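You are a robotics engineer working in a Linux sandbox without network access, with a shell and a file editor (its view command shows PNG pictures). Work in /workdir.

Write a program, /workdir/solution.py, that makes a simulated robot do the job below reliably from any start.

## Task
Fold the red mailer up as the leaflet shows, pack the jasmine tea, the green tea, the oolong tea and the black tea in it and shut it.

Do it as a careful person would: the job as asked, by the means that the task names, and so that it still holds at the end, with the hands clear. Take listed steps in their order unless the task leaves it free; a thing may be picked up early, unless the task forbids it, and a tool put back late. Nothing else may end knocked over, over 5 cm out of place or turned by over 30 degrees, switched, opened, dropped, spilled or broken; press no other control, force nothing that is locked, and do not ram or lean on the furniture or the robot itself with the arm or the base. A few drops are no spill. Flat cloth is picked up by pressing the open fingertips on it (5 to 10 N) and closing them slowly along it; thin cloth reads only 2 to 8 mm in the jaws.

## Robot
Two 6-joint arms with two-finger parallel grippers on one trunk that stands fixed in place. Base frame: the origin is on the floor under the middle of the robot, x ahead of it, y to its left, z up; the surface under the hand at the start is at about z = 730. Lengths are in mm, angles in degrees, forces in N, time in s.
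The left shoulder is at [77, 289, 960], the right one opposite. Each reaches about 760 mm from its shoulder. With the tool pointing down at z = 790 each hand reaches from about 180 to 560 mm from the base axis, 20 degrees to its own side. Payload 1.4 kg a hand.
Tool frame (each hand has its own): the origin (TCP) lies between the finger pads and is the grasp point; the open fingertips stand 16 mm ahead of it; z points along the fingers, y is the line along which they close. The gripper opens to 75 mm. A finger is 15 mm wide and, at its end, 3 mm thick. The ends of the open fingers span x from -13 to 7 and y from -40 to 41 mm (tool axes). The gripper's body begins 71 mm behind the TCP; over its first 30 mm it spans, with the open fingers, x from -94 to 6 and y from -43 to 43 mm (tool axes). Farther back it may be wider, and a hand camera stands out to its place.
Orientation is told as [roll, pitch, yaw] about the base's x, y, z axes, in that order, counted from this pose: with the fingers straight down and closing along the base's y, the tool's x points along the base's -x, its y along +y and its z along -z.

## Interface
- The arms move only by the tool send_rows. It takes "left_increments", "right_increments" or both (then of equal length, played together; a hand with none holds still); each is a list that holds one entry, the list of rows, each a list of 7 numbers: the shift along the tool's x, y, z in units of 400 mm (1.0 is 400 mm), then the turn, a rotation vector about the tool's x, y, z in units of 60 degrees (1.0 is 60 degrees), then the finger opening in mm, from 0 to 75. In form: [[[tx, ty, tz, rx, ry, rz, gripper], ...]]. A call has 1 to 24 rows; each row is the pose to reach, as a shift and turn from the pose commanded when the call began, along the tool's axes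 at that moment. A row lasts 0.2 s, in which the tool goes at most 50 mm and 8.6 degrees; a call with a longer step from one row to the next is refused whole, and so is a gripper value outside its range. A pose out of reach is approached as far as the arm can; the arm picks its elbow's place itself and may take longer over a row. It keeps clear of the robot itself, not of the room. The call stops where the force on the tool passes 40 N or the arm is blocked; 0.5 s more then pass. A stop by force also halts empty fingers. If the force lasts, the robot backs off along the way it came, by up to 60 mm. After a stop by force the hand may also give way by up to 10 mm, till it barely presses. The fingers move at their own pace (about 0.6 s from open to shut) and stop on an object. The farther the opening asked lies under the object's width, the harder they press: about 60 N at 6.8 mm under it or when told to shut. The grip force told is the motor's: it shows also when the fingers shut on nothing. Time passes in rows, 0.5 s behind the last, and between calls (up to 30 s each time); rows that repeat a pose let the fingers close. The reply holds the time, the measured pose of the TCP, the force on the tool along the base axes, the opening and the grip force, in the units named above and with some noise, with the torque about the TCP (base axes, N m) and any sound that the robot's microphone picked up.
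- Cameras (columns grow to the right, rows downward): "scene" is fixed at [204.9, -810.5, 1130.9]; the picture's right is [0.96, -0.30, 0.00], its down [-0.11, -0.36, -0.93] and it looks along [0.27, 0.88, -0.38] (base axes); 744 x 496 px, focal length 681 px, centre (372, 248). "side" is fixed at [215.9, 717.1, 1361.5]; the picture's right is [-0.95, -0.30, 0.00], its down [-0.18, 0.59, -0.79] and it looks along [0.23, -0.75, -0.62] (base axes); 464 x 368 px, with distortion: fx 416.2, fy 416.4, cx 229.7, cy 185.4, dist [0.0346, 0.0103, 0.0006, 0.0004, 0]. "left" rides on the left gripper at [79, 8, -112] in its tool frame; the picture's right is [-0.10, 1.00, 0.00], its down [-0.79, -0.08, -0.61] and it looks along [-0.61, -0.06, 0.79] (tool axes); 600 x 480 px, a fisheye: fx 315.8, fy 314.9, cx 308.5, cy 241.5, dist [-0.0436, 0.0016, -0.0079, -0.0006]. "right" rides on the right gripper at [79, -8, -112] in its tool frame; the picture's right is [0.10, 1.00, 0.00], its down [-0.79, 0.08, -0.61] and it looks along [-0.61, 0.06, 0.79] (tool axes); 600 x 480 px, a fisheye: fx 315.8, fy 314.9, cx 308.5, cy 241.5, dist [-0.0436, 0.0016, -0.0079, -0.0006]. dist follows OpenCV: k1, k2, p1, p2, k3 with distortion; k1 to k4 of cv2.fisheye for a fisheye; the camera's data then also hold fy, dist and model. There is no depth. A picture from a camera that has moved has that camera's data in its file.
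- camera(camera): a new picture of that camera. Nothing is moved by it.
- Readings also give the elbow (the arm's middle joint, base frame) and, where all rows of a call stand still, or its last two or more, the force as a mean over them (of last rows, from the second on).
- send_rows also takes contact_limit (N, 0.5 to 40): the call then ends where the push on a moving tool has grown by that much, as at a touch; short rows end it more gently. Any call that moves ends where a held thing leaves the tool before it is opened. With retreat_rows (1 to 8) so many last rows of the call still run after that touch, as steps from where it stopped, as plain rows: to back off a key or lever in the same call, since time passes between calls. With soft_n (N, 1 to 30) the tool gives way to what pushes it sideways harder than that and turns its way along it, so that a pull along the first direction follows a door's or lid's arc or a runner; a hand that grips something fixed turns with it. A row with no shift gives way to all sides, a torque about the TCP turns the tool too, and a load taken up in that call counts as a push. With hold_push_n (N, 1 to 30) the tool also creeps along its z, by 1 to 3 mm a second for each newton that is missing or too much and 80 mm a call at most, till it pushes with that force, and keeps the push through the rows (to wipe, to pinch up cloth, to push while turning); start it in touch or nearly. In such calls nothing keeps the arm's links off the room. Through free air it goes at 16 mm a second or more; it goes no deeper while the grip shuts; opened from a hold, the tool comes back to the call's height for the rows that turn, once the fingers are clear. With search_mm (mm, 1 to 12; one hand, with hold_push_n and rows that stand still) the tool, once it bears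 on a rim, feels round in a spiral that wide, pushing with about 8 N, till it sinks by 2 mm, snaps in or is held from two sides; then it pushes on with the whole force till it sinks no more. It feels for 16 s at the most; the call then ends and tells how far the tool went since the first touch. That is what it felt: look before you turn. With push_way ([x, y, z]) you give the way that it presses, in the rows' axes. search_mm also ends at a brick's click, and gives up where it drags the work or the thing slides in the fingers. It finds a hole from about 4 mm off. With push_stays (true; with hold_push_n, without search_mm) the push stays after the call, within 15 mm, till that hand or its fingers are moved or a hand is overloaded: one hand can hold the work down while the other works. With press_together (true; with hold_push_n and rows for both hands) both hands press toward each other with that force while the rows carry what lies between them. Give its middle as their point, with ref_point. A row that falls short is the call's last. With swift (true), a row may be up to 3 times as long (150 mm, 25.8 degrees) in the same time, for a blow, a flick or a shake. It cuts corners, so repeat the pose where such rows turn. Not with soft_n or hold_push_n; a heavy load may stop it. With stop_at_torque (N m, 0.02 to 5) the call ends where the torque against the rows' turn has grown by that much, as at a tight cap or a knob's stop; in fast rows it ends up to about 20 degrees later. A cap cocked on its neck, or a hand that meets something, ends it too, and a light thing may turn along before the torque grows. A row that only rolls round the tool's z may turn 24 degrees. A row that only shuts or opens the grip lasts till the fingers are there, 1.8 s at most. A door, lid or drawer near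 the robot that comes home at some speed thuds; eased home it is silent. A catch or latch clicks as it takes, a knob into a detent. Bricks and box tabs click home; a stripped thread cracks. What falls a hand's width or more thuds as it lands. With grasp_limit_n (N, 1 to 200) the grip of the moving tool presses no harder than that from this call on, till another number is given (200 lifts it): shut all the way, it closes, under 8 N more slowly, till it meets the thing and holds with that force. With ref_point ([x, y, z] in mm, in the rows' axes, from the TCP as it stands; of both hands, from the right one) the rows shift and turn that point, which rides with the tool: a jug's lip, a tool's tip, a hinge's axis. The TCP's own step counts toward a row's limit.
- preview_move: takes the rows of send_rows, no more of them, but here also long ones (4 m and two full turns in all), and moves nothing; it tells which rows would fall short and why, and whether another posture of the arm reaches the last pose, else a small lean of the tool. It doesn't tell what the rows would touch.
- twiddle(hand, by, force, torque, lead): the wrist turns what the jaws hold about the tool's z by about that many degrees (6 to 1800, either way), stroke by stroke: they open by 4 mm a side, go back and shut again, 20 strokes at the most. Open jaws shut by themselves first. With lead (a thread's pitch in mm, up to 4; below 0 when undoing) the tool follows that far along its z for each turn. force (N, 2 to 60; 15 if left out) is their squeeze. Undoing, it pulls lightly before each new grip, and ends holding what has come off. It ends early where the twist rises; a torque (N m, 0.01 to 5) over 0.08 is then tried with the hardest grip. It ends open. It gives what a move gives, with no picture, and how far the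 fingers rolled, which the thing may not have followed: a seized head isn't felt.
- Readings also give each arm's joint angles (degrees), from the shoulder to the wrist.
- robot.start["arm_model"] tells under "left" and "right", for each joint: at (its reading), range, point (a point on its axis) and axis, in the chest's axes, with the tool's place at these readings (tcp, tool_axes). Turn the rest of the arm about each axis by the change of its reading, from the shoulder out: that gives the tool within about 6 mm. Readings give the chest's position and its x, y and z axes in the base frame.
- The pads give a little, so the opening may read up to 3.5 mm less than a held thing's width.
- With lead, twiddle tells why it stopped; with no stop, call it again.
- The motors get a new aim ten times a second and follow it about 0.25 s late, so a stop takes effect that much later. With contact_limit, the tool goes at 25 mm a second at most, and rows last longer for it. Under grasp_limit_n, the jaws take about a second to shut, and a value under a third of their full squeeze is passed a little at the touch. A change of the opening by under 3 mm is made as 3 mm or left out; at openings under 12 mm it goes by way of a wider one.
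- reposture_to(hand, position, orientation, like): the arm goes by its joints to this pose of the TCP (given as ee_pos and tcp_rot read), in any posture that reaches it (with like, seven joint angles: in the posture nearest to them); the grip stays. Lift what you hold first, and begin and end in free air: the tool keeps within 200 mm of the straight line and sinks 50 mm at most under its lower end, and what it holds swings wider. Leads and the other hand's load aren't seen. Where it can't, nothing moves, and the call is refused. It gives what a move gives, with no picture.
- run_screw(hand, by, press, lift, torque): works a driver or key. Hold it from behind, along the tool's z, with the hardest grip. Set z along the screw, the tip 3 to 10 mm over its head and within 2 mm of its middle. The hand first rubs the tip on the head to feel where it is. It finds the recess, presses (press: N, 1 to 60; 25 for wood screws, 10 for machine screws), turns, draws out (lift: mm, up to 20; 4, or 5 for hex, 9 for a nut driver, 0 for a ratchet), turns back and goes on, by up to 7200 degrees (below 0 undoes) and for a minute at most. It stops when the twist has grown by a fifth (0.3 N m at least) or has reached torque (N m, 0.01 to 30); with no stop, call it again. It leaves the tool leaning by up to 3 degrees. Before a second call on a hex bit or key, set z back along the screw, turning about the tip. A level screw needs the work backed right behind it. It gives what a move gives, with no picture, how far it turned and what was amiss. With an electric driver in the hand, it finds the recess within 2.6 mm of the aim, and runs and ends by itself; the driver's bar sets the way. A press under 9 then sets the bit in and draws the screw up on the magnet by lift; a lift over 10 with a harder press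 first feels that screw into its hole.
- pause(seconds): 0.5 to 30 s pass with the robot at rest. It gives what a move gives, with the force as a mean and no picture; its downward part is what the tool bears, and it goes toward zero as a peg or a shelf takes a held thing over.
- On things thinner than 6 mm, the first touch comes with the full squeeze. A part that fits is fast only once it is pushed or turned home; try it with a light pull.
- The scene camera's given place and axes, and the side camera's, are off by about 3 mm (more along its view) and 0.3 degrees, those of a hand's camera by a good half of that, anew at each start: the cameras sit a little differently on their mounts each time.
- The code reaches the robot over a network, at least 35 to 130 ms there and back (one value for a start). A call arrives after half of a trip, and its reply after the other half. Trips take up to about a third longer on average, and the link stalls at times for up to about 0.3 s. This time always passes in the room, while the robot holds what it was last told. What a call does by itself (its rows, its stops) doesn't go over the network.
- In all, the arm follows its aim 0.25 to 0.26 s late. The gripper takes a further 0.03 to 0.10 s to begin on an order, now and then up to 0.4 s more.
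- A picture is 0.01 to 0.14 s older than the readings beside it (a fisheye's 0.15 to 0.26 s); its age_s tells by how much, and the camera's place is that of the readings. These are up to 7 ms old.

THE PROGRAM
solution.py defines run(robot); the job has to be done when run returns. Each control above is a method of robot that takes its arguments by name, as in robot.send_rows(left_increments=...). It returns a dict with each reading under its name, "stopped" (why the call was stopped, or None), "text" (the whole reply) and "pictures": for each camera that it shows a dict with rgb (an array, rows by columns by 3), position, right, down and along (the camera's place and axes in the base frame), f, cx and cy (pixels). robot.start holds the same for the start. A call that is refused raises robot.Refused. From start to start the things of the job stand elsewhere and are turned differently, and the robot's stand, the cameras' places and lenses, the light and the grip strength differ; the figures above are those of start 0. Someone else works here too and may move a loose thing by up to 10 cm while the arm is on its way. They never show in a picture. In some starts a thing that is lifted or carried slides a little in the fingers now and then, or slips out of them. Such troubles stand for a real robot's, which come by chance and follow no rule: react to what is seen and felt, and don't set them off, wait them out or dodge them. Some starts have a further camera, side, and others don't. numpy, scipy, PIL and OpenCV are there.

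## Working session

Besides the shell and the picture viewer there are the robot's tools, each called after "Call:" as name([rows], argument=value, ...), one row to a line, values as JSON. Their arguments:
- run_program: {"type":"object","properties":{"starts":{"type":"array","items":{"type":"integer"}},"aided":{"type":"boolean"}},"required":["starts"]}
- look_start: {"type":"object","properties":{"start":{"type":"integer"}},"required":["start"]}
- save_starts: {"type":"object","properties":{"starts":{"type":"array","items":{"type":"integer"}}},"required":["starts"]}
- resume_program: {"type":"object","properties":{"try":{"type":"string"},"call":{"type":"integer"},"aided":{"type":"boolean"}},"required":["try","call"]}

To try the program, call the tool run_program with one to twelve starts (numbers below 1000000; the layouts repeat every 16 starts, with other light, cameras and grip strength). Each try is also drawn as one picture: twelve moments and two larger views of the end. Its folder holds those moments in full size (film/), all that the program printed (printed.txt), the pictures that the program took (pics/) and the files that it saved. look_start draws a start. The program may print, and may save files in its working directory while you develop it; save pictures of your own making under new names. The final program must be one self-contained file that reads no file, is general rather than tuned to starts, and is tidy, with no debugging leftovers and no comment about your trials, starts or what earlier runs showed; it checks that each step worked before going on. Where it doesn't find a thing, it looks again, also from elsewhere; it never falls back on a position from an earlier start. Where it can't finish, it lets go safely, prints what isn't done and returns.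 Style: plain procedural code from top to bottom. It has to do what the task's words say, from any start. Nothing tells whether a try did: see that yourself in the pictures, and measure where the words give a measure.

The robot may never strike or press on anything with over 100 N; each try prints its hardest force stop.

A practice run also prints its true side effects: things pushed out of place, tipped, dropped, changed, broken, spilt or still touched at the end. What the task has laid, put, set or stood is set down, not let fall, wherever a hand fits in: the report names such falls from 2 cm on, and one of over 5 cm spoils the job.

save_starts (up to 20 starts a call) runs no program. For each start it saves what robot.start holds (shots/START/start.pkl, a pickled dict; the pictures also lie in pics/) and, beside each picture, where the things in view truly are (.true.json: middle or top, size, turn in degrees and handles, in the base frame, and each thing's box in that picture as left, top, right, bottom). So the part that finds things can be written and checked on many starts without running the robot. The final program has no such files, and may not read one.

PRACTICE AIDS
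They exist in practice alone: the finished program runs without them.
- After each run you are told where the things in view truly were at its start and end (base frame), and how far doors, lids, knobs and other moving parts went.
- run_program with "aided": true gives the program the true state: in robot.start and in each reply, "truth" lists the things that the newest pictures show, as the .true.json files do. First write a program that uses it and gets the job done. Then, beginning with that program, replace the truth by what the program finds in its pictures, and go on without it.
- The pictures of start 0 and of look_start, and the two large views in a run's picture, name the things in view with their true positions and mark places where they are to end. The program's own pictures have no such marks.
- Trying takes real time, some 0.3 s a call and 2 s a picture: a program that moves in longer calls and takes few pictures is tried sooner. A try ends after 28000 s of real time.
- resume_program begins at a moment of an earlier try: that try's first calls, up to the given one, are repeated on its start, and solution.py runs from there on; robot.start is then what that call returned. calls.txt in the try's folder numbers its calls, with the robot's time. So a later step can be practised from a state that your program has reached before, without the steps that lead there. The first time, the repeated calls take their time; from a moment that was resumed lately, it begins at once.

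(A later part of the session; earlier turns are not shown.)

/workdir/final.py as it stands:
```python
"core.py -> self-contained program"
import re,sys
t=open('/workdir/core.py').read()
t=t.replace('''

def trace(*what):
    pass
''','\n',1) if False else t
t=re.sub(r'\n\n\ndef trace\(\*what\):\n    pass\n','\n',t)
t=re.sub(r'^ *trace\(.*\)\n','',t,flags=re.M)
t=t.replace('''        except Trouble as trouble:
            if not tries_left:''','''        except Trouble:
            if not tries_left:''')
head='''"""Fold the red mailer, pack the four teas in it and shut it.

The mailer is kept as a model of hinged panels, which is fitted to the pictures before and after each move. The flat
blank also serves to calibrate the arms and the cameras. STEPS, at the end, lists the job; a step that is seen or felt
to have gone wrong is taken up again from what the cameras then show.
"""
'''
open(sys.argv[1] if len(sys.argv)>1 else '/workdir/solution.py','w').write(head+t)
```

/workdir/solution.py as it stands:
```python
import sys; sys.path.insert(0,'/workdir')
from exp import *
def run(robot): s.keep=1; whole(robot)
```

```bash
cd /workdir; sed -n 1,370p src/f_steps.py
```

```text
# ---------------------------------------------------------------- finding things

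def find_and_calibrate():
    """Find the flat blank, and learn from pictures of it how the arms and the cameras truly stand."""
    s.sightings = []
    for a in s.arm.values():
        a.true, a.mount, a.aim = a.read, a.told_mount, forward(a.read, a.aim_q)[0]
    s.box, _ = find_blank([snap(c, s.robot.start['pictures'][c]) for c in s.fixed])
    for h in HANDS:
        park(h)
    views = [snap(c) for c in s.fixed]
    box, share = find_blank(views)
    trace(f'blank {share:.2f}')
    if share < .3:
        box, share = find_blank(views + [snap(h) for h in HANDS])
    if share < .2:
        raise Trouble('the mailer is not to be seen')
    s.box = fit_mailer(views, box, {}, (10, 10, 4), {}, (3, .3), (12, 8, 6, 6)).box
    for c in s.fixed:
        sight(c)
    middle = apply(s.box, [50, 0, 0])
    shift = np.clip((middle - [440, 0, 0]) * [.6, .6, 0], [-35, -70, 0], [25, 70, 0])
    for h in HANDS:
        for x, y, z, yaw, pitch, lean in ((430, 150, 860, -10, 15, 40), (440, 60, 830, 10, 20, 0), (400, -20, 820, 45, 40, 5),
                                          (330, 60, 830, 95, 5, 0), (430, 70, 810, 90, 42, -5), (450, 140, 810, 30, 0, 25)):
            poses = [at(shift * k + [x, SIDE[h] * y, z], attitude(h, yaw, pitch, lean), frame=np.eye(4)) for k in (1, .5, 0)]
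            travel(h, max(poses, key=lambda M: min(ease(h, [M]), 10)), 60, hold=3)
            if sight(h) and len(s.sightings) % 2 == 0:
                calibrate()
        park(h)
    worst = calibrate()
    trace(f'calibrated {len(s.sightings)} {worst:.1f} {s.box[:3, 3]} {heading(s.box):.1f}')
    box = s.box
    survey(())
    if min(sum(seen[0] == h for seen in s.sightings) for h in HANDS) < 4 or max(np.divide(apart(box, s.box), (4, 1.5))) > 1:
        raise Trouble('the calibration has failed')
    s.box, s.calibrated = box, True


def find_teas():
    """Find the teas that are not yet packed; for one that is not seen well, look from elsewhere too."""
    names, views = [n for n in TEA_TINT if n not in dict(s.packed)], [snap(c) for c in s.fixed]
    for x, y, z, pitch, sure in ((335, 300, 920, 3, .56), (290, 390, 900, 0, .52), (450, 200, 940, 10, .3)):
        for h in HANDS:
            travel(h, rigid([x, SIDE[h] * y, z], turn(Y, -pitch) @ DOWN), 75, hold=3)
        views += [snap(h) for h in HANDS]
        for name in names[:]:
            place, quality = find_tea(name, views, (455, 0, s.table), (235 if sure > .5 else 280, 520))
            trace(f'{name} {place[:2, 3]} {heading(place):.0f} {quality:.2f}')
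            if quality > sure:
                s.teas[name] = place
                names.remove(name)
        if not names:
            break
    for h in HANDS:
        park(h)
    if names:
        raise Trouble(f'the {names[0]} is not to be seen')


# ---------------------------------------------------------------- the teas

def tea_grasp(yaw, pitch, lean, height):
    """The tool across a tea's width, in the tea's frame."""
    return at([0, 0, height], turn(Z, yaw) @ turn(Y, -pitch) @ turn(X, lean), frame=np.eye(4))


def crowding(name, place):
    """How unwelcome a place is for a tea because of the other teas."""
    return sum(max(0, 100 - norm((place - M)[:2, 3])) / 3 for n, M in s.teas.items() if n != name)


def plan_tea(name, goals, pitches):
    """The hand, grasp and goal that serve best to move a tea; goals are (place, how unwelcome)."""
    place, best = s.teas[name], (-99,)
    for h, yaw, pitch, lean in product(HANDS, (90, -90), pitches, (0, 6, -6, 12, -12, 20, -20)):
        unhandy = abs(pitch - pitches[0]) / 15 + (lean / 7) ** 2 + 2 * (SIDE[h] * place[1, 3] < 0) + 9 * s.missed.count((name, h, pitch))
        if 14 - unhandy > best[0]:
            G, level = (tea_grasp(yaw, pitch, k, 5 + abs(lean) / 5) for k in (lean, 0))
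            pick = min(ease(h, [place @ G, backed(place @ G, 35, 25)], 72, name), 14)
            for goal, unwelcome in goals:
                if pick - unhandy - unwelcome > best[0]:
                    goal = goal @ rigid(0, turn(Z, -yaw))
                    score = min(pick, ease(h, [goal @ level, backed(goal @ level, 30)], 56, name)) - unhandy - unwelcome
                    best = max(best, (score, h, pitch, G, level, goal), key=lambda b: b[0])
    trace(f'plan {name} {best[0]:.0f} {best[1:3]}')
    return best


def in_box(place):
    return bool(s.latched) and (np.abs(local(place)[:2, 3]) < (56, 88)).all()


def over_box():
    """The tool pose from which a hand's camera sees the whole floor of the box."""
    return at([0, 0, 110], turn(Y, -15))


def see_tea(h, name, near, span):
    """Bring a tea's place up to date from a hand's camera; tells how far and by what angle it lies from near."""
    place, quality = find_tea(name, [snap(h)], near[:3, 3], (span, span))
    trace(f'close {name} {place[:2, 3]} {heading(place):.0f} {quality:.2f} {apart(place, near)[0]:.0f}')
    if quality < .3:
        s.teas.pop(name, None)
        raise Trouble(f'the {name} is not where it was')
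    s.teas[name] = place @ rigid(0, turn(Z, 180 * (abs(wrap(heading(place) - heading(near))) > 90)))
    return apart(s.teas[name], near)


def move_tea(name, goals, pitches=(15, 0, 30, 42), height=35):
    """Pick a tea up and set it down on the best of the goals, whose x axes give the way of its long side."""
    for _ in range(4):
        score, *choice = plan_tea(name, goals, pitches)
        if score < -6:
            raise Trouble(f'the {name} is out of reach')
        h, pitch, G, level, goal = choice
        gap, lift = (58, 70) if in_box(s.teas[name]) else (72, 40)
        park(OTHER[h])
        travel(h, backed(s.teas[name] @ G, 35, lift - 15), gap, hold=3)
        if max(np.divide(see_tea(h, name, s.teas[name], 130), (20, 15))) < 1:
            break
    a, place = s.arm[h], s.teas.pop(name)
    s.missed.append((name, h, pitch))
    go(h, backed(place @ G, 20, lift - 25), backed(place @ G, 3, 8), place @ G, step=10, hold=2)
    if not 38 < grip(h, 10) < 52:
        raise Trouble(f'the {h} hand has missed the {name}')
    trace('tea', h)
    a.holds = name, level
    s.missed.pop()
    go(h, backed(a.aim, lift / 8, lift), step=15)
    M = goal @ level
    if in_box(goal):
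        seat = local(goal)
        approach(h, local(backed(M, height / 3, height)), a.gap)
        goal = s.box @ seat
        M = goal @ level
    travel(h, backed(M, height / 3, height), hold=3)
    trace('above', h)
    go(h, backed(M, 3, height / 3), backed(M, up=8), step=10, hold=1)
    go(h, backed(M, up=-1), step=3, hold=2)
    trace('down', h)
    a.holds, s.teas[name] = None, goal
    go(h, a.aim, gap=[54], hold=0)
    go(h, backed(a.aim, 6, height / 2), backed(a.aim, height / 3, height), step=15, hold=3)
    if in_box(goal):
        travel(h, over_box(), 75, hold=3)
    see_tea(h, name, goal, 30)


def station(y, heading, x=405):
    return on_table(x, y, heading)


def work_room():
    """A map, 4 mm to the pixel, of how far each spot of the table is from where the mailer and the hands will go."""
    mask = np.ones((240, 360), np.uint8)
    blank = [panel[3] for panel in PANELS.values()]
    left, right, wing, walls = ([(u0, v0), (u1, v0), (u1, v1), (u0, v1)] for u0, u1, v0, v1 in (
        (-30, 40, 200, 248), (-30, 40, -248, -200), (150, 225, 130, 215), (-115, 130, -190, 190)))
    first, second = station(40, 6, s.work_x), station(45, 22, s.work_x)
    uses = [(dragged(first, t), blank + [left if s.first == L else right]) for t in np.linspace(0, 1, 15)] + [(first, [left, right]), (second, blank + [wing])]
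    for box, shapes in uses + [(station(*p), [walls]) for p in ((35, 10), (-10, 20), (35, -13), (-25, 14))]:
        for shape in shapes:
            points = apply(box, np.c_[shape, np.zeros(len(shape))])
            cv2.fillPoly(mask, [np.int32((points[:, 1::-1] + [720, 0]) * 4)], 0, shift=4)
    return cv2.distanceTransform(mask, cv2.DIST_L2, 5) * 4


def tea_outline(place):
    return apply(place, [(x, y, 0) for x in (-23, 0, 23) for y in (-35, 0, 35)])


def make_room():
    """Move the teas that lie where the folding needs room a little aside."""
    find_teas()
    blank = apply(s.box, RIM_POINT)
    s.far = max(640, blank[:, 0].max() + 10)
    s.work_x = np.clip(s.far - 285, 355, 372)
    teas, s.teas = s.teas, {}
    s.first = max(HANDS, key=lambda side: min(plan_lift(side)[0], plan_drag(side, station(40, 6, s.work_x))[0] / 4) + 3 * SIDE[side])
    s.teas = teas
    known = np.vstack([blank] + [tea_outline(place) for place in s.teas.values()])
    low, high = known.min(0), known.max(0)
    free = work_room()

    def clearance(place):
        i = np.clip((tea_outline(place)[:, :2] + [0, 720]) / 4 + .5, 0, [239, 359]).astype(int)
        return free[i[:, 0], i[:, 1]].min()

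    for name in sorted(s.teas, key=lambda n: clearance(s.teas[n])):
        place = s.teas[name]
        if clearance(place) < 8:
            goals = []
            for x in np.arange(max(low[0] + 40, 270), high[0] - 30, 15):
                for y in np.arange(low[1] + 14, 480, 15):
                    goal = on_table(x, y, np.degrees(np.arctan2(y - 300, x - 60)) * (y > 0))
                    goals.append((goal, norm((goal - place)[:2, 3]) / 100 + max(0, 20 - clearance(goal @ rigid(0, turn(Z, 90)))) / 2 + crowding(name, goal)))
            goals = sorted(goals, key=lambda g: g[1])[:40:4]
            move_tea(name, [(goal, unwelcome - goals[0][1]) for goal, unwelcome in goals])


# ---------------------------------------------------------------- the folding

def handles(h):
    """The grasps by which a hand can hold the mailer at its own side, the usual one first."""
    if h in s.latched:
        return [('floor', at([0, SIDE[h] * 89, 35], turn(Y, -pitch), frame=np.eye(4))) for pitch in (35, 15, 0)]
    return [(h + ' inner', grasp(h + ' inner', -10, 30, slant)) for slant in (25, 8, -8)]


def handy(h, handle, box):
    """How well a hand can take such a grasp, or leave it, with the mailer at box."""
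    M = box @ carried(handle[0], s.angles) @ handle[1]
    return min(16, ease(h, [M, backed(M, 40, 3)]))


def seize(h, name, G):
    take(h, name, G, force=20 if h in s.latched else 40, unsure={} if h in s.latched else {name: 6})
    if h not in s.latched and bend(h + ' outer') > 10:
        swing([h], {h + ' outer': 0, name: 58})


def slide(h, goal):
    if max(np.divide(apart(s.box, goal), (12, 4))) > 1:
        if not s.arm[OTHER[h]].holds:
            park(OTHER[h])
        swing([h], {}, goal, down=2)


def hold(h, place):
    """The hand takes its own side of the mailer, the other lets go, and the mailer is slid to place and pressed down.
    Where the hand cannot get at its side, the mailer is first brought to a better place."""
    other, usual = OTHER[h], handles(h)[0]
    if not s.arm[h].holds:
        held = s.arm[other].holds
        if held and held[0].endswith('inner'):
            slide(other, max((between(s.box, place, t) for t in (0, .25, .5, .75, 1)),
                             key=lambda box: min(handy(h, usual, box), handy(other, held, box))))
            anchor(other)
        elif not held and handy(h, usual, s.box) < 5:
            k, handle = max(((k, handle) for k in HANDS for handle in handles(k) if k in s.latched or bend(k + ' top') < 20),
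                            key=lambda choice: handy(*choice, s.box), default=(h, usual))
            seize(k, *handle)
            slide(k, station(15, 0, 415))
            let_go(k)
        seize(h, *usual)
    if s.arm[other].holds:
        let_go(other)
    slide(h, place)
    anchor(h)


def plan_lift(side):
    """The hand and attitude that serve best to give the flat inner wall of a side its first bend."""
    g, options = SIDE[side], []
    for h in HANDS:
        for yaw, u in product((0, 180), (0, 20)):
            for pitch in (25, 17, 33, 10, 41):
                rot = turn(Z, yaw) @ turn(Y, -pitch)
                poses = [lever_pose((u, g * 151), -g * Y, rot, *k) for k in ((0, 72), (-10, 72, 55), (23, 56), (46, 44))]
                poses.append(rigid(-40 * X) @ poses[0])  # where the command lies while the fingertip presses
                options.append((min(ease(h, poses, 72), 14) - abs(pitch - 25) / 8 - abs(u) / 8 - 2 * (h != side), h, rot, u))
    return max(options, key=lambda o: o[0])


def dragged(goal, t):
    """The mailer's place part way to goal; a wide turn is made mostly before it comes near the robot."""
    shifted = between(s.box, goal, t ** 2 if apart(s.box, goal)[1] > 75 else t)
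    return rigid(shifted[:3, 3], between(s.box, goal, t)[:3, :3])


def plan_drag(side, goal):
    """The hand and grasp that bring the mailer farthest toward goal by a side's inner wall, and how far that is."""
    g, name = SIDE[side], side + ' inner'
    grasps = [(h, grasp(name, 0, 27, slant * toe, toe), abs(slant - 22) / 8 + 3 * (h != side))
              for h in HANDS for toe in (1, -1) for slant in (25, 12, 38, 0)]

    def holding(h, G, t, angle, gap=5):
        M = dragged(goal, t) @ carried(name, {name: angle}) @ G
        return ease(h, [M] if gap == 5 else [backed(rigid(dragged(goal, t)[:3, 1] * g * 36 * (angle < 50)) @ M, 40 * (angle > 50), 20)], gap)

    options = []
    for h, G, unhandy in grasps:
        least, way = holding(h, G, 0, 48 if bend(name) < 45 else 68, 36), 0
        for t in np.linspace(0, 1, 11):
            here = min(least, holding(h, G, t, 80))
            if here < 6:
                break
            least, way = here, t
        curl = 0 if side in s.curled else np.clip(max(holding(h, G, t, 135) for t in (0, way)), 0, 14)
        options.append((way * 30 + min(least, 14) + curl - unhandy, h, G, way))
    score, h, G, way = max(options, key=lambda o: o[0])
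    if way < 1:
        way = max((min(10, holding(h, G, t, 58, 30), max(min(holding(k, K, t, 68, 36), holding(k, K, min(t + .3, 1), 80))
                                                         for k, K, _ in grasps)), t) for t in np.arange(0, way + .01, .1))[1]
    curl = max((min(holding(h, G, t, 135), 14), t) for t in (0, way))
    return score, h, G, way, None if curl[0] < 5 or side in s.curled else curl[1]


def free_hand(h):
    if s.arm[h].holds:
        let_go(h)
    if not s.arm[OTHER[h]].holds:
        park(OTHER[h])


def curl_side(side):
    """Bend the inner wall of a side up, bring the mailer to the middle by it and crease it well."""
    g, name = SIDE[side], side + ' inner'
    goal = station(40, 6, s.work_x)
    if bend(name) < 23:
        score, h, rot, u = plan_lift(side)
        trace(f'lift {side} {h} {score:.0f} {u} {rot[:, 2]}')
        free_hand(h)
        wrench(h, name, (u, g * 151), 62, rot, (46, 46))
    for _ in range(4):
        score, h, G, way, curl = plan_drag(side, goal)
        trace(f'take {side} {h} {score:.0f} {way:.1f} {curl}')
        free_hand(h)
        if bend(name) < 45:
            take(h, name, G, {name: 48}, (0, g * 36, 0), 36)
        else:
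            take(h, name, G, {name: bend(name) + 10}, gap=40)
        if s.arm[OTHER[h]].holds:
            let_go(OTHER[h])
            park(OTHER[h])
        swing([h], {name: 80}, hold=0)
        for t, place in [(t, dragged(goal, t)) for t in np.linspace(0, way, int(apart(s.box, goal)[1] / 30) + 2)]:
            if t:
                swing([h], {}, place)
            if curl is not None and t >= curl:
                swing([h], {side + ' top': 55})
                swing([h], {side + ' top': 0}, hold=0)
                s.curled.add(side)
                curl = None
        swing([h], {name: 58})
        if way < 1 or h != side:
            let_go(h)
            s.angles[name] = 58 if side in s.curled else 38
        survey(HANDS, {name: 10})
        if way == 1 and side in s.curled:
            return
    raise Trouble('the mailer could not be brought to the middle')


def raise_back():
    """Crease the left wing, and by it crank the back wall far over."""
    wing = 'left wing'
    if bend('back') > 55:
        return
    hold(R, station(45, 22, s.work_x))
    if bend('back') < 12:
        if bend(wing) < 21:
            rots = [turn(Y, -pitch) for pitch in (32, 38, 44)]
            rot = max(rots, key=lambda r: min(ease(L, [lever_pose((180, 75), -Y, r, *k) for k in ((0, 72), (42, 44))], 72), 5))
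            wrench(L, wing, (180, 75), 57, rot, (42, 42))
        take(L, wing, grasp(wing, 182, 25, -11), {wing: 48}, (0, 36, 0), 36)
        swing([L], {'back': 30, wing: 30})
    else:
        take(L, wing, grasp(wing, 182, 25, -11), {}, (0, 45, 0), 40, unsure={'back': 6, wing: 6})
    swing([L], {'back': 70, wing: 8})
    swing(HANDS, {}, station(-12, 20, 402))
    anchor(R)
    regrip(L, grasp(wing, 182, 8, -58), 50)
    swing([L], {'back': 110, wing: 3})
    swing([L], {'back': 142, wing: 0})
    swing([L], {'back': 76, wing: -4})
    let_go(L, back=60)
```

```bash
cd /workdir; sed -n 371,710p src/f_steps.py
```

```text
    s.angles.update({'back': 66, wing: 10})
    survey([L], {'back': 10, 'lid': 4, wing: 8})
    require('back', 55)


def raise_front():
    """Crease the front wall, push it over, and press it down hard enough for it to stand upright."""
    hold(R, station(35, 10, 416))
    if bend('front') < 17:
        wrench(L, 'front', (-50, 50), 64, attitude(L, 90, 25), (24, 34, 34))
    if bend('front') < 62:
        rot, point = attitude(L, 90, 20, -25), (2, -18, 16)
        travel(L, at([-130, 40, 25], rot, point), 36)
        go(L, at([-120, 40, 9], rot, point), step=10)
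        overfold(L, 'front', 40, 45, [(11, rot), (90, rot), (155, attitude(L, 90, 20, -10)), (100, rot)], point)
        go(L, backed(s.arm[L].aim, 40, 30), force=np.zeros(3), hold=2)
        s.angles['front'] = 76
    A, B = aimed(L, 0, 30, -90), aimed(L, 0, 10, -90)
    approach(L, local(backed(arc('front', 30, 50, [(65, A), (100, A)])[0][0], 30, 20)), 0, {'front': 8})
    require('front', 55)
    poses, forces = arc('front', 30, 50, [(min(62, bend('front') - 10), A), (100, A), (143, B)])
    go(L, backed(poses[0], 15, 10), poses[0], step=10)
    push(L, poses, forces)
    go(L, arc('front', 30, 50, [(140, B), (158, B)])[0][-1], force=s.box[:3, :3] @ [.3, 0, -.95] * 26, step=4, lever=TIP, hold=11)
    trace('forced', L)
    slipped = tip(L)[2] < 6
    go(L, poses[-1], force=forces[-1], lever=TIP, step=5, hold=0)
    push(L, poses[:1:-1], np.zeros((len(poses) - 2, 3)))
    go(L, backed(s.arm[L].aim, 30, 20), hold=2)
    if not slipped:
        s.angles.update({'front': 89, 'left front ear': -34, 'right front ear': -34})
    survey([L], {'front': 6, 'left front ear': 10, 'right front ear': 10, 'back': 3})
    require('front', 78)


def fold_front_ear(h):
    fold(h, h + ' front ear', -82, 38, [(-56, -10, 15, -85), (-40, -10, 15, -85), (20, -45, 45, -105), (90, -100, 40, -95),
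                                        (168, -110, 40, -95), (110, -100, 40, -95)], 78)


def right_front(h):
    """Push the front wall upright again."""
    rot = aimed(h, 0, 30, -90)
    keys = [(min(62, bend('front') - 8), rot), (96, rot), (78, rot)]
    first = arc('front', SIDE[h] * 40, 45, keys)[0][0]
    travel(h, backed(first, 15, 15), 0)
    go(h, first, step=10)
    overfold(h, 'front', SIDE[h] * 40, 45, keys)
    s.angles['front'] = 89
    go(h, backed(s.arm[h].aim, 30, 40), force=np.zeros(3), hold=2)


def astride(h, v, z, tilt, u=34, point=TIP):
    return at([u, SIDE[h] * v, z], turn(X, -SIDE[h] * tilt) @ turn(Y, -54), point)


def raise_side(h):
    """Carry the outer wall of a side upright once, so that it stays raised."""
    if not s.arm[h].holds:
        take(h, h + ' inner', grasp(h + ' inner', -10, 30, 25))
    for outer, inner in ((30, 45), (60, 28), (94, 12), (50, 45)):
        swing([h], {h + ' outer': outer, h + ' inner': inner}, hold=0)
    let_go(h, back=25, up=28)
    s.angles.update({h + ' outer': 38, h + ' inner': 52})


def roll_side(h):
    """Scoop the side up between the open jaws, roll its inner wall in over the ears and rock it home."""
    if rolled(h):
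        approach(h, local(astride(h, 80, 75, 6)), 50)
    else:
        if bend(h + ' outer') < 33:
            raise_side(h)
        approach(h, local(astride(h, 186, 54, 50)), 48, {h + ' outer': 8, h + ' inner': 8, 'front': 4, 'back': 4})
        require(h + ' outer', 30)
        for v, z, tilt, gap in ((160, 59, 50, 48), (130, 68, 50, 48), (103, 68, 48, 50), (74, 62, 45, 52), (73, 50, 31, 46)):
            go(h, astride(h, v, z, tilt), gap=gap, step=10, hold=0)
            trace(str((v, z)), h)
            if tilt == 45 and not s.latched:
                s.angles.update({h + ' outer': 85, h + ' top': 60, h + ' inner': 60})
                swing([OTHER[h]], {'back': 89}, down=6)
    for v, z, tilt, gap in ((74, 42, 17, 39), (76.5, 36, 6, 32), (84.5, 31, 0, 15)):
        go(h, astride(h, v, z, tilt), gap=gap, step=10, hold=0)
        trace(str((v, z)), h)
    s.angles.update({h + ' outer': 90, h + ' top': 85, h + ' inner': 95, h + ' front ear': 90, h + ' back ear': 90})


def bear(h, poses):
    """Go through the poses while pressing down with 30 N, and then drop the push; a stop only ends the press."""
    with suppress(Trouble):
        follow(h, poses, hold=0, hold_push_n=30, push_way=(s.arm[h].command[:3, :3].T @ -Z).tolist())
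    trace('bore', h, THROAT)
    rest(h)


def flatten(h):
    """Shut the jaws on the double wall so that they press it flat, but lightly, for it has to slide in them."""
    forces = []
    for gap in (7, 7, 7.4) * 3:
        go(h, s.arm[h].aim, gap=[12], hold=1)
        go(h, s.arm[h].aim, gap=[gap], hold=1)
        forces.append(call('pause', seconds=1)[h + '_gripper_force'])
        trace('flat', h, THROAT)
        if opening(h) < 8.5 and 4 < forces[-1] < 15:
            return
    if max(forces) < 1.5:
        raise Trouble(f'the {h} wall is not between the jaws')


def latch(h):
    """Press the ridge of a side down with the gripper's throat: first with the inner wall hanging free, which sets the
    ridge's crease, and then with the wall squeezed flat, so that both tabs click into their slots."""
    heard, inward = s.heard, s.box[:3, 1] * -SIDE[h] * 2

    def pose(roll, z=62):
        return astride(h, 86, z, -roll, -42, THROAT)

    go(h, pose(4, 68), step=4, lever=THROAT, grasp_limit_n=200)
    for _ in range(5):
        go(h, pose(5), force=-Z * 10, hold=2)
        go(h, pose(3), gap=[24], hold=2)
        go(h, pose(3), force=inward - Z * 24, hold=2)
        bear(h, [pose(roll) for roll in [3] * 8 + [5, 6, 4, 2] * 4])
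        if s.heard < heard + 2:
            go(h, pose(1, 64), force=-Z * 2, lever=THROAT, gap=[18], hold=2)
            flatten(h)
            go(h, pose(1), force=inward - Z * 22, hold=2)
            bear(h, [pose(1)] * 10)
        if s.heard >= heard + 2:
            s.latched.add(h)
            break
    go(h, astride(h, 89, 72, 0, -42, THROAT), gap=[30], hold=0)
    go(h, backed(s.arm[h].aim, up=45), hold=2)
    if h not in s.latched:
        raise Trouble(f'the {h} wall has not clicked home')
    s.angles.update({'front': 90, 'back': 90})
    survey([h], {'front': 4, 'back': 4})


def left_ears():
    if bend('front') < 55:
        raise_front()
    hold(R, station(-10, 20, 416))
    survey([L], {'back': 3})
    fold_front_ear(L)
    fold(L, 'left back ear', 87, 36, [(-22, -90, 45, 30), (30, -90, 45, 30), (90, -45, 40, 35), (168, -10, 50, 20), (110, -45, 42, 30)], 78)


def right_ears():
    """The back ear is bent only half way, to serve as a handle."""
    hold(L, station(30, -15, 420))
    survey([R], {'back': 3})
    fold(R, 'right back ear', 87, 36, [(-20, -90, 45, 10), (30, -75, 45, 10), (90, -55, 45, 10), (112, -45, 45, 10), (70, -60, 45, 10)], 48)
    fold_front_ear(R)
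    right_front(R)


def rolled(h):
    return bend(h + ' outer') > 70 and bend(h + ' top') + bend(h + ' inner') > 140


def left_wall():
    """The right hand holds the back wall upright by its ear while the left hand rolls its side in."""
    if L in s.latched:
        return
    place = station(38, -12, 408)
    if bend('left top') < 20:
        if min(bend('left front ear'), bend('left back ear')) < 65:
            left_ears()
            right_ears()
        hold(L, place)
        survey([R], {'right back ear': 5, 'back': 5, 'front': 4})
    take(R, 'right back ear', grasp('right back ear', 90, 34, -36))
    swing([R], {'back': 89 if rolled(L) else 77}, None if s.arm[L].holds else place, down=6)
    roll_side(L)
    latch(L)


def lean_lid(h):
    """Push the upright lid back a little, so that its wing is out of the way of the side."""
    front, back = (at(apply(carried('lid', {'back': 90, 'lid': lid}), [200, SIDE[h] * 65, 2]), aimed(h, -50, 60, -60)) for lid in (26, -30))
    travel(h, front, 0)
    go(h, back, step=12, hold=2)
    trace('leant', h)
    go(h, front, step=20)
    s.angles['lid'] = -6


def right_wall():
    if R in s.latched:
        return
    hold(L, station(-25, 14))
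    survey([R], {'right back ear': 5, 'back': 4, 'lid': 3})
    if not rolled(R):
        if bend('right front ear') < 65:
            fold_front_ear(R)
        if bend('lid') > 4 or 12 < bend('right outer') < 33:
            lean_lid(R)
        fold(R, 'right back ear', 97, 36, [(0, -50, 46, -95), (168, -50, 46, -95), (110, -50, 46, -95)], 78)
    roll_side(R)
    let_go(L)
    park(L)
    latch(R)


def leave_at(place, within):
    """See that the box stands at place, with both hands off it."""
    if max(np.divide(apart(s.box, place), (within, within / 2.5))) > 1 or s.arm[R].holds or s.arm[L].holds:
        hold(R, place)
        let_go(R)
        survey(HANDS, {'back': 2, 'lid': 3})


def look_into_box(name):
    """Look for a tea in the box, on its floor and on top of the others."""
    travel(L, over_box(), 75, hold=3)
    views = [snap(L)]
    place, quality = max((find_tea(name, views, apply(s.box, [0, 0, z]), (70, 90)) for z in (2, 22)), key=lambda found: found[1])
    trace(f'inside {name} {local(place)[:3, 3]} {quality:.2f}')
    if quality > .35 and in_box(place):
        s.teas[name] = place
    park(L)


def seated(name, slots):
    offsets = [inv(slot) @ s.teas[name] for slot, _ in slots]
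    return any((np.abs(D[:3, 3]) < (15, 10, 5)).all() and abs(wrap(heading(D) - 90, 180)) < 14 for D in offsets)


def pack(name):
    """Lay a tea into the box: two lie side by side on the floor, two on top of them."""
    leave_at(station(0, 0), 30)
    if name not in s.teas:
        look_into_box(name)
    if name not in s.teas:
        find_teas()
    layer, second = divmod(len(s.packed), 2)
    sides = [-s.packed[-1][1]] if second else [1, -1]

    def slots():
        return [(s.box @ rigid([1, g * 31, 2 + 20 * layer]), 1. * (g * s.teas[name][1, 3] < 0)) for g in sides]

    for _ in range(3):
        if not seated(name, slots()):
            if plan_tea(name, slots(), [36])[0] < 6:
                spots = [on_table(x, np.sign(s.teas[name][1, 3]) * y, 0) for x in (380, 440, 500) for y in (200, 260)]
                move_tea(name, [(spot, crowding(name, spot)) for spot in spots])
            move_tea(name, slots(), [36], 66 - 16 * layer)
    if not seated(name, slots()):
        raise Trouble(f'the {name} does not lie in its place')
    s.packed.append((name, np.sign(local(s.teas.pop(name))[1, 3])))


def fold_wing(h):
    fold(h, h + ' wing', 161, 38, [(-25, -50, 50, 50), (90, -45, 60, 45), (177, -22, 71, 42), (115, -40, 62, 45)], 85)


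def fold_flaps():
    """The right hand holds the lid through its wing while the left hand folds the other wing and the tuck flap."""
    leave_at(station(8, -8, 392), 12)
    take(R, 'right wing', grasp('right wing', 165, -12, -15), {'right wing': 0}, (0, -75, 20), 40, 50,
         {'lid': 3, 'right wing': 6, 'left wing': 6})
    swing([R], {'lid': max(bend('lid'), 0)})
    anchor(R, 4)
    fold_wing(L)
    fold(L, 'tuck', -40, 43, [(-24, 0, 35, 0), (90, 0, 35, 0), (155, 0, 55, 0), (105, 0, 55, 0)], 77)


def fold_last_wing():
    """The left hand holds the front wall while the right hand folds its wing."""
    if not s.arm[R].holds:
        leave_at(station(8, -8, 392), 20)
    take(L, 'front', inv(carried('front', s.angles)) @ at([-55, 45, 40], pointing(-90, 40, -90), frame=np.eye(4)), {}, (-8, 18, 32), 24)
    anchor(L, 8)
    if s.arm[R].holds:
        let_go(R, 40, 75)
    fold_wing(R)
    let_go(L, 24, 40)


def corner(h, lid, tuck, tilt, slack=0, radius=35):
    """The tool pose and opening that put the near fingertip on the tuck flap and the far finger behind the lid."""
    front = apply(carried('tuck', {'back': 90, 'lid': lid, 'tuck': tuck}), [224 + radius, 0, 0])
    inner, lean = 180 - tuck - lid + tilt, max(0, lid - tilt)
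    gap = radius * (sin(inner) + cos(inner) * sin(lean) / cos(lean)) + 2 + slack
    return at(front, pointing(0, tilt, -SIDE[h] * 90), (2, -SIDE[h] * gap / 2, 16)), gap


def on_lid(h, lid, tilt, gap, back=33):
    """The tool pose that puts the far fingertip on the lid."""
    B = apply(carried('lid', {'back': 90, 'lid': lid}), [224 - back, 0, 0])
    return at(B, pointing(0, tilt, -SIDE[h] * 90), (2, SIDE[h] * gap / 2, 16))


def tuck_in(h):
    """Pinch the tuck flap toward the lid, and carry both down till the flap is behind the front wall."""
    leave_at(station(8, -8, 392), 22)
    park(OTHER[h])
    rot, point = pointing(0, 18, -SIDE[h] * 90), (2, -SIDE[h] * 27, 16)
    keys = [(min(bend('tuck'), 90) - 15, rot), (136, rot)]
    approach(h, local(backed(arc('tuck', 0, 36, keys, point)[0][0], 20)), 54)
    poses, forces = arc('tuck', 0, 36, keys, point)
    go(h, poses[0], step=10, grasp_limit_n=20)
    shift = lead(h, poses, [-Z * 1.7 * norm(force) for force in forces], point)
    trace('rammed', h, point)
    poses, gaps = zip(*[corner(h, 0, 136, 18, slack) for slack in (15, 10, 5, 0)])
    follow(h, [rigid(shift) @ M for M in poses], gaps, [s.arm[h].force], hold=3)
    trace('pinched', h)
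    for part in ((4, 8, 12, 16), (20, 25, 30, 35), (40, 45, 50, 55), (60, 65, 70)):
        poses, gaps = zip(*[corner(h, lid, 136, np.interp(lid, [10, 70], [18, 48])) for lid in part])
        follow(h, poses, gaps, -Z * 2, hold=1)
        trace(f'carried {apply(inv(s.box) @ poses[-1], TIP)}', h)
    follow(h, [on_lid(h, 71 + k, 44 - 5.5 * k, gap) for k, gap in enumerate(np.linspace(28, 48, 9))], 48, hold=0)
    trace('opened', h)


def shut(h):
    """Bring the lid down with its flaps inside the walls, and press it home."""
    if bend('lid') < 35:
        tuck_in(h)
    else:
        approach(h, local(backed(on_lid(h, bend('lid'), 0, 48), up=25)), 48)
        go(h, on_lid(h, min(bend('lid'), 78), 0, 48), on_lid(h, 78, 0, 48), step=6, hold=0)
    follow(h, [on_lid(h, lid, 0, 48) for lid in (82, 86, 90)], forces=-Z * 8, lever=(2, SIDE[h] * 24, 16), hold=4)
    trace('pressed', h, (2, SIDE[h] * 24, 16))
    height = tip(h, (2, SIDE[h] * 24, 16))[2]
    go(h, backed(s.arm[h].aim, up=60), force=[np.zeros(3)], step=10, hold=3)
    trace('free', h)
    s.angles.update({'lid': min(90, 134 - .75 * height), 'tuck': 90, 'left wing': 90, 'right wing': 90})
    park(h)
    survey(HANDS, {'lid': 10})
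    require('lid', 80)
    if height > 63:
        raise Trouble('the lid does not go all the way down')
```

```bash
cd /workdir; python final.py; python -c "import ast;ast.parse(open('solution.py').read())"; cp solution.py old/solution_v121.py; mkdir -p old/v121; cp src/* old/v121/; cat dev.py; cat tmp/ed.py; cat tmp/w1.py; cat dry.py
```

```text
"development helpers: checkpoints, truth, dry runs"
import pickle,sys,os,time,traceback
import core,builtins
from core import *
LOUD=False
def print(*a,**k):
    if LOUD or s.dry: return builtins.print(*a,**k)
    with open('log.txt','a') as f: builtins.print(*a,**k,file=f)
np.set_printoptions(precision=1,suppress=True,linewidth=200)
s.n=0; s.truth={}; s.dry=False; s.verbose=False
SHORT={'front wall':'front','back wall':'back','tuck flap':'tuck'}
def short(n):
    n=n[len('red mailer '):]
    return SHORT.get(n,n.replace(' wall top',' top').replace(' wall','').replace('lid wing','wing'))
def take_truth(r):
    for t in r.get('truth') or []: s.truth[t['name']]=t; t['call']=s.n
_call=core.call
def call(name,**kw):
    if s.dry: return None
    s.n+=1
    try: r=_call(name,**kw)
    except Trouble: raise
    take_truth(r)
    if name=='send_rows' and 'told' in s.__dict__:
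        for h,q in s.told.items():
            d=np.degrees(q-s.arm[h].motors)
            if np.abs(d).max()>12 or r['stopped'] and 'blocked' in r['stopped']: print('  off',s.n,h,d,r[h+'_wrist_force'],list(kw)[1:])
    if name!='camera':
        for l in r['text'].split('\n'):
            if not (l.startswith(('left_','right_','clock','chest','stops so far')) or 'allow a turn' in l): print('  !',s.n,l)
    return r
core.call=call
_send=core.send
def send(plans,**kw):
    for h,rows in plans.items():
        if rows[-1].force.any():
            b=arm_balls(s.arm[h].read,rows[-1].told,rows[-1].gap); m=(np.hypot(np.maximum(b[:,0]-170,0),np.maximum(b[:,2]-850,0))-b[:,3]).min()
            if m<8: print('  near stand',s.n,h,'%.0f'%m)
    s.told={h:rows[-1].told for h,rows in plans.items()}; return _send(plans,**kw)
core.send=send
def save(name):
    if s.dry: return
    pickle.dump({k:v for k,v in s.__dict__.items() if k not in('robot','reply','dry','verbose')},open(name+'.pkl','wb'))
def load(robot,f):
    s.missed=[]; s.__dict__.update(pickle.load(open(f,'rb'))); s.robot=robot; s.reply=robot.start
def true_angles(): return {short(n):t['now'] for n,t in s.truth.items() if 'now' in t}
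def true_box():
    m=s.truth['red mailer']; return on_table(*m['centre'][:2],m['yaw']+90)
def true_teas(): return {n:rigid([*t['centre'][:2],t['centre'][2]-10],turn(Z,t['yaw'])) for n,t in s.truth.items() if n.endswith(' tea')}
def state(tag=''):
    if s.dry or 'red mailer' not in s.truth: return print(tag)
    m=s.truth.get('red mailer')
    if m: print(tag,'T',*np.int32(m['centre'][:2]),int(wrap(m['yaw']+90)),m.get('tilt') or '',' '.join('%s%s%d'%(''.join(w[0] for w in short(n).split()) if ' ' in short(n) else short(n),'=' if t['call']==s.n else '~',round(t['now'])) for n,t in s.truth.items() if abs(t.get('now',0))>1 and (t['call']==s.n or s.__dict__.get('stale')) and not any(k in n for k in s.__dict__.get('mute',()))))
def look(tag,*cams):
    for c in cams or ('scene',): call('camera',camera=c)
    state(tag)
def show(tag,h,point=TIP):
    if s.dry: return
    a=s.arm[h]; M=inv(s.box)@tool(h); A=inv(s.box)@a.aim; t=np.r_[point,1]
    print(tag,h[0],'tip',M[:3]@t,'err',(M-A)[:3]@t,np.degrees(rotvec(M[:3,:3]@A[:3,:3].T)).round(),'F',s.reply[h+'_wrist_force'],'g',s.reply[h+'_finger_gap'],end=' '); state()
def guarded(main):
    def run(robot):
        try: main(robot)
        except Trouble as e: print('ERR',e,[(f.name,f.lineno) for f in traceback.extract_tb(sys.exc_info()[2])][1:]); look('end',L,R,'scene')
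    return run
def make_dry():
    s.dry=True
    def send(plans,**kw):
        for h,rows in plans.items():
            a=s.arm[h]; worst={}; m=99; other=balls_now(OTHER[h]); F=folded(s.angles); j3=999
            for r in rows:
                m=min(m,spare(a,r.told)); j3=min(j3,np.degrees(r.q[2]))
                b=arm_balls(a.true,r.q,r.gap)
                for k,v in room(b[b[:,3]>4],other,F).items(): worst[k]=min(worst.get(k,999),v)
            a.q=a.motors=r.q; a.gap=r.gap
            st=[f for f in traceback.extract_stack() if f.name not in('send','follow','go','travel','play')][-2:]
            bad={k:round(v) for k,v in worst.items() if v<{'table':2,'mailer':-4}.get(k,12)}
            if m<8 or j3<48 or bad or s.verbose: print('   ',*[f'{f.name}:{f.lineno}' for f in st],h,'marg %.0f'%m,np.degrees(r.q).round(),bad)
    core.send=send
    def rest(h,lift=0):
        a=s.arm[h]; a.command=forward(a.read,a.motors)[0]; a.aim,a.aim_q,a.force,a.way=tool(h),a.q,np.zeros(3),np.zeros(6)
    core.rest=rest; globals()['rest']=rest
    s.dry_gap=True

def trace(tag,h=None,point=TIP):
    if s.dry: return
    if h: print(tag,h[0],tip(h,point),'g',s.reply[h+'_finger_gap'],s.reply[h+'_gripper_force'],'F',s.reply[h+'_wrist_force'],end=' ')
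    if tag.startswith('TROUBLE'): tag+=' '+str([(f.name,f.lineno) for f in traceback.extract_tb(sys.exc_info()[2])][1:]); builtins.print(s.n,tag[:150])
    state('' if h else tag)
core.trace=trace
_est=core.estimate
def ab(n): return ''.join(w[0] for w in n.split()) if ' ' in n else n
def estimate(views,box,angles,unsure,loose):
    t0=time.process_time(); fit=_est(views,box,angles,unsure,loose)
    T=true_angles(); fresh={short(n) for n,t in s.truth.items() if 'now' in t and t['call']>s.n-len(views)}
    tb=true_box() if 'red mailer' in s.truth else fit.box
    if s.__dict__.get('keep',1): pickle.dump(dict(views=[(v.name,{**v.picture,'rgb':int(v.picture['rgb'].sum())},v.camera,v.balls) for v in views],box=box,angles=dict(angles),sd=unsure,loose=loose,T=T,fresh=fresh,tbox=tb,table=s.table),open('sv%03d.pkl'%s.n,'wb'))
    D=inv(tb)@fit.box
    print('  sv',s.n,'off',D[:2,3].round(),'%.1f'%heading(D),'moved %.0f %.0f'%apart(box,fit.box),'q %.2f'%fit.quality,'%.0fs'%(time.process_time()-t0),' '.join('%s %.0f/%.0f%s'%(ab(n),fit.angles.get(n,0),T.get(n,np.nan),'' if n in fresh else '?') for n in loose if n in unsure or fit.angles.get(n,0)!=angles.get(n,0) or n in fresh and abs(T[n]-fit.angles.get(n,0))>12))
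    return fit
core.estimate=estimate
_persist=core.persist
def persist(step,*a):
    save('c%d'%s.n); print('##',step.__name__,*a,'call',s.n,'t',s.reply.get('clock'),'real %.0f'%(time.time()-T0)); _persist(step,*a)
core.persist=persist
T0=time.time()
def steps(robot,names,start=None):
    if start: load(robot,start)
    else: begin(robot)
    for i,n in enumerate(names):
        print('##',n,'call',s.n,'t',s.reply.get('clock')); exec(n,core.__dict__); save('c%d'%s.n)
def whole(robot,start=None,first=None):
    "the whole job, or from a checkpoint and the step of that name on"
    if start:
        core.begin=lambda r: load(r,start); core.STEPS[:]=core.STEPS[[x[1].__name__+''.join(x[2:3]) for x in core.STEPS].index(first):]
    try: core.run(robot)
    except Exception: print(traceback.format_exc()); builtins.print(traceback.format_exc()[-400:])
    look('END',L,R); print('real %.0f'%(time.time()-T0),'clock',s.reply['clock'],'calls',s.n)
def part(robot,first,last=None,run=None):
    "resume: the checkpoint of this start whose clock matches, from step first to step last"
    import glob,re
    k=os.getcwd().split('start')[-1].split('/')[0]; found=None
    for f in sorted(glob.glob('/workdir/runs/%s_start%s*/log.txt'%(run or '*',k)))[-12:]:
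        for m in re.finditer(r'## (\w+) ?([a-z ]*?) call (\d+) t ([\d.]+)',open(f).read()):
            if m[1]+m[2]==first and abs(float(m[4])-robot.start['clock'])<1.5 and os.path.exists(os.path.dirname(f)+'/c%s.pkl'%m[3]) and not found: found=os.path.dirname(f)+'/c%s.pkl'%m[3]
    builtins.print('from',found)
    names=[x[1].__name__+''.join(x[2:3]) for x in core.STEPS]
    if last: core.STEPS[:]=core.STEPS[:names.index(last)+1]
    whole(robot,found,first)
    if last: save('c%d'%(s.n))
FILES={k:'/workdir/src/'+v for k,v in dict(a='a_math.py',b='b_model.py',c='c_arm.py',d='d_see.py',e='e_job.py',f='f_steps.py',g='g_run.py').items()}
FILES['dev']='/workdir/dev.py'
def sub(a,b):
    hits=[(f,open(f).read()) for f in FILES.values()]; n=sum(t.count(a) for f,t in hits)
    assert n==1,(a,n)
    for f,t in hits:
        if a in t: open(f,'w').write(t.replace(a,b))
def body(name,new):
    hits=[f for k,f in FILES.items() if k!='dev' and '\ndef %s('%name in open(f).read()]; assert len(hits)==1,name
    t=open(hits[0]).read(); i=t.index('\ndef %s('%name)+1; j=t.find('\n\n\n',i)
    new=new.strip('\n')
    if j<0: t=t[:i]+new+'\n' if new else t[:i].rstrip('\n')+'\n'
    else: t=t[:i]+new+t[j:] if new else t[:i]+t[j+3:]
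    open(hits[0],'w').write(t)
from audit import *
load(Rb,'/workdir/runs/121_start44/c152.pkl'); s.teas={}
w='left wing'
def e(box,G,back,wing,gap=5): return ease(L,[box@carried(w,{'back':back,w:wing})@G],gap)
for toe in (1,):
  for slant in (0,-11,-20,-30,-40):
    G=grasp(w,182,25,slant,toe)
    print('slant',slant,'take',[ (hd,round(min(e(station(45,hd,365),G,0,48,36),ease(L,[backed(rigid(station(45,hd,365)[:3,1]*36)@station(45,hd,365)@carried(w,{w:48})@G,up=15)],36)))) for hd in (22,30,38,46)])
    for back in (90,105,120,142):
        res=[]
        for x in (390,420,450,480):
          for y in (-70,-40,-10,30):
            for hd in (-10,0,10,20,30):
              for wing in (10,0,-15):
                b=station(y,hd,x); v=e(b,G,back,wing)
                if v>3:
                    r=handy(R,handles(R)[0],b)
                    res.append((round(min(v,r),0),x,y,hd,wing))
        print('  back',back,sorted(res,reverse=True)[:5])
import sys,pickle,json; sys.path.insert(0,'/workdir')
import dev; dev.make_dry()
from dev import s
k=sys.argv[1] if len(sys.argv)>1 else 6; s.verbose=len(sys.argv)>2
import solution
class R: start=pickle.load(open(f'/workdir/shots/{k}/start.pkl','rb'))
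R.start['truth']=json.load(open(f'/workdir/shots/{k}/pics/000_scene.true.json'))['things']
solution.run(R)
```

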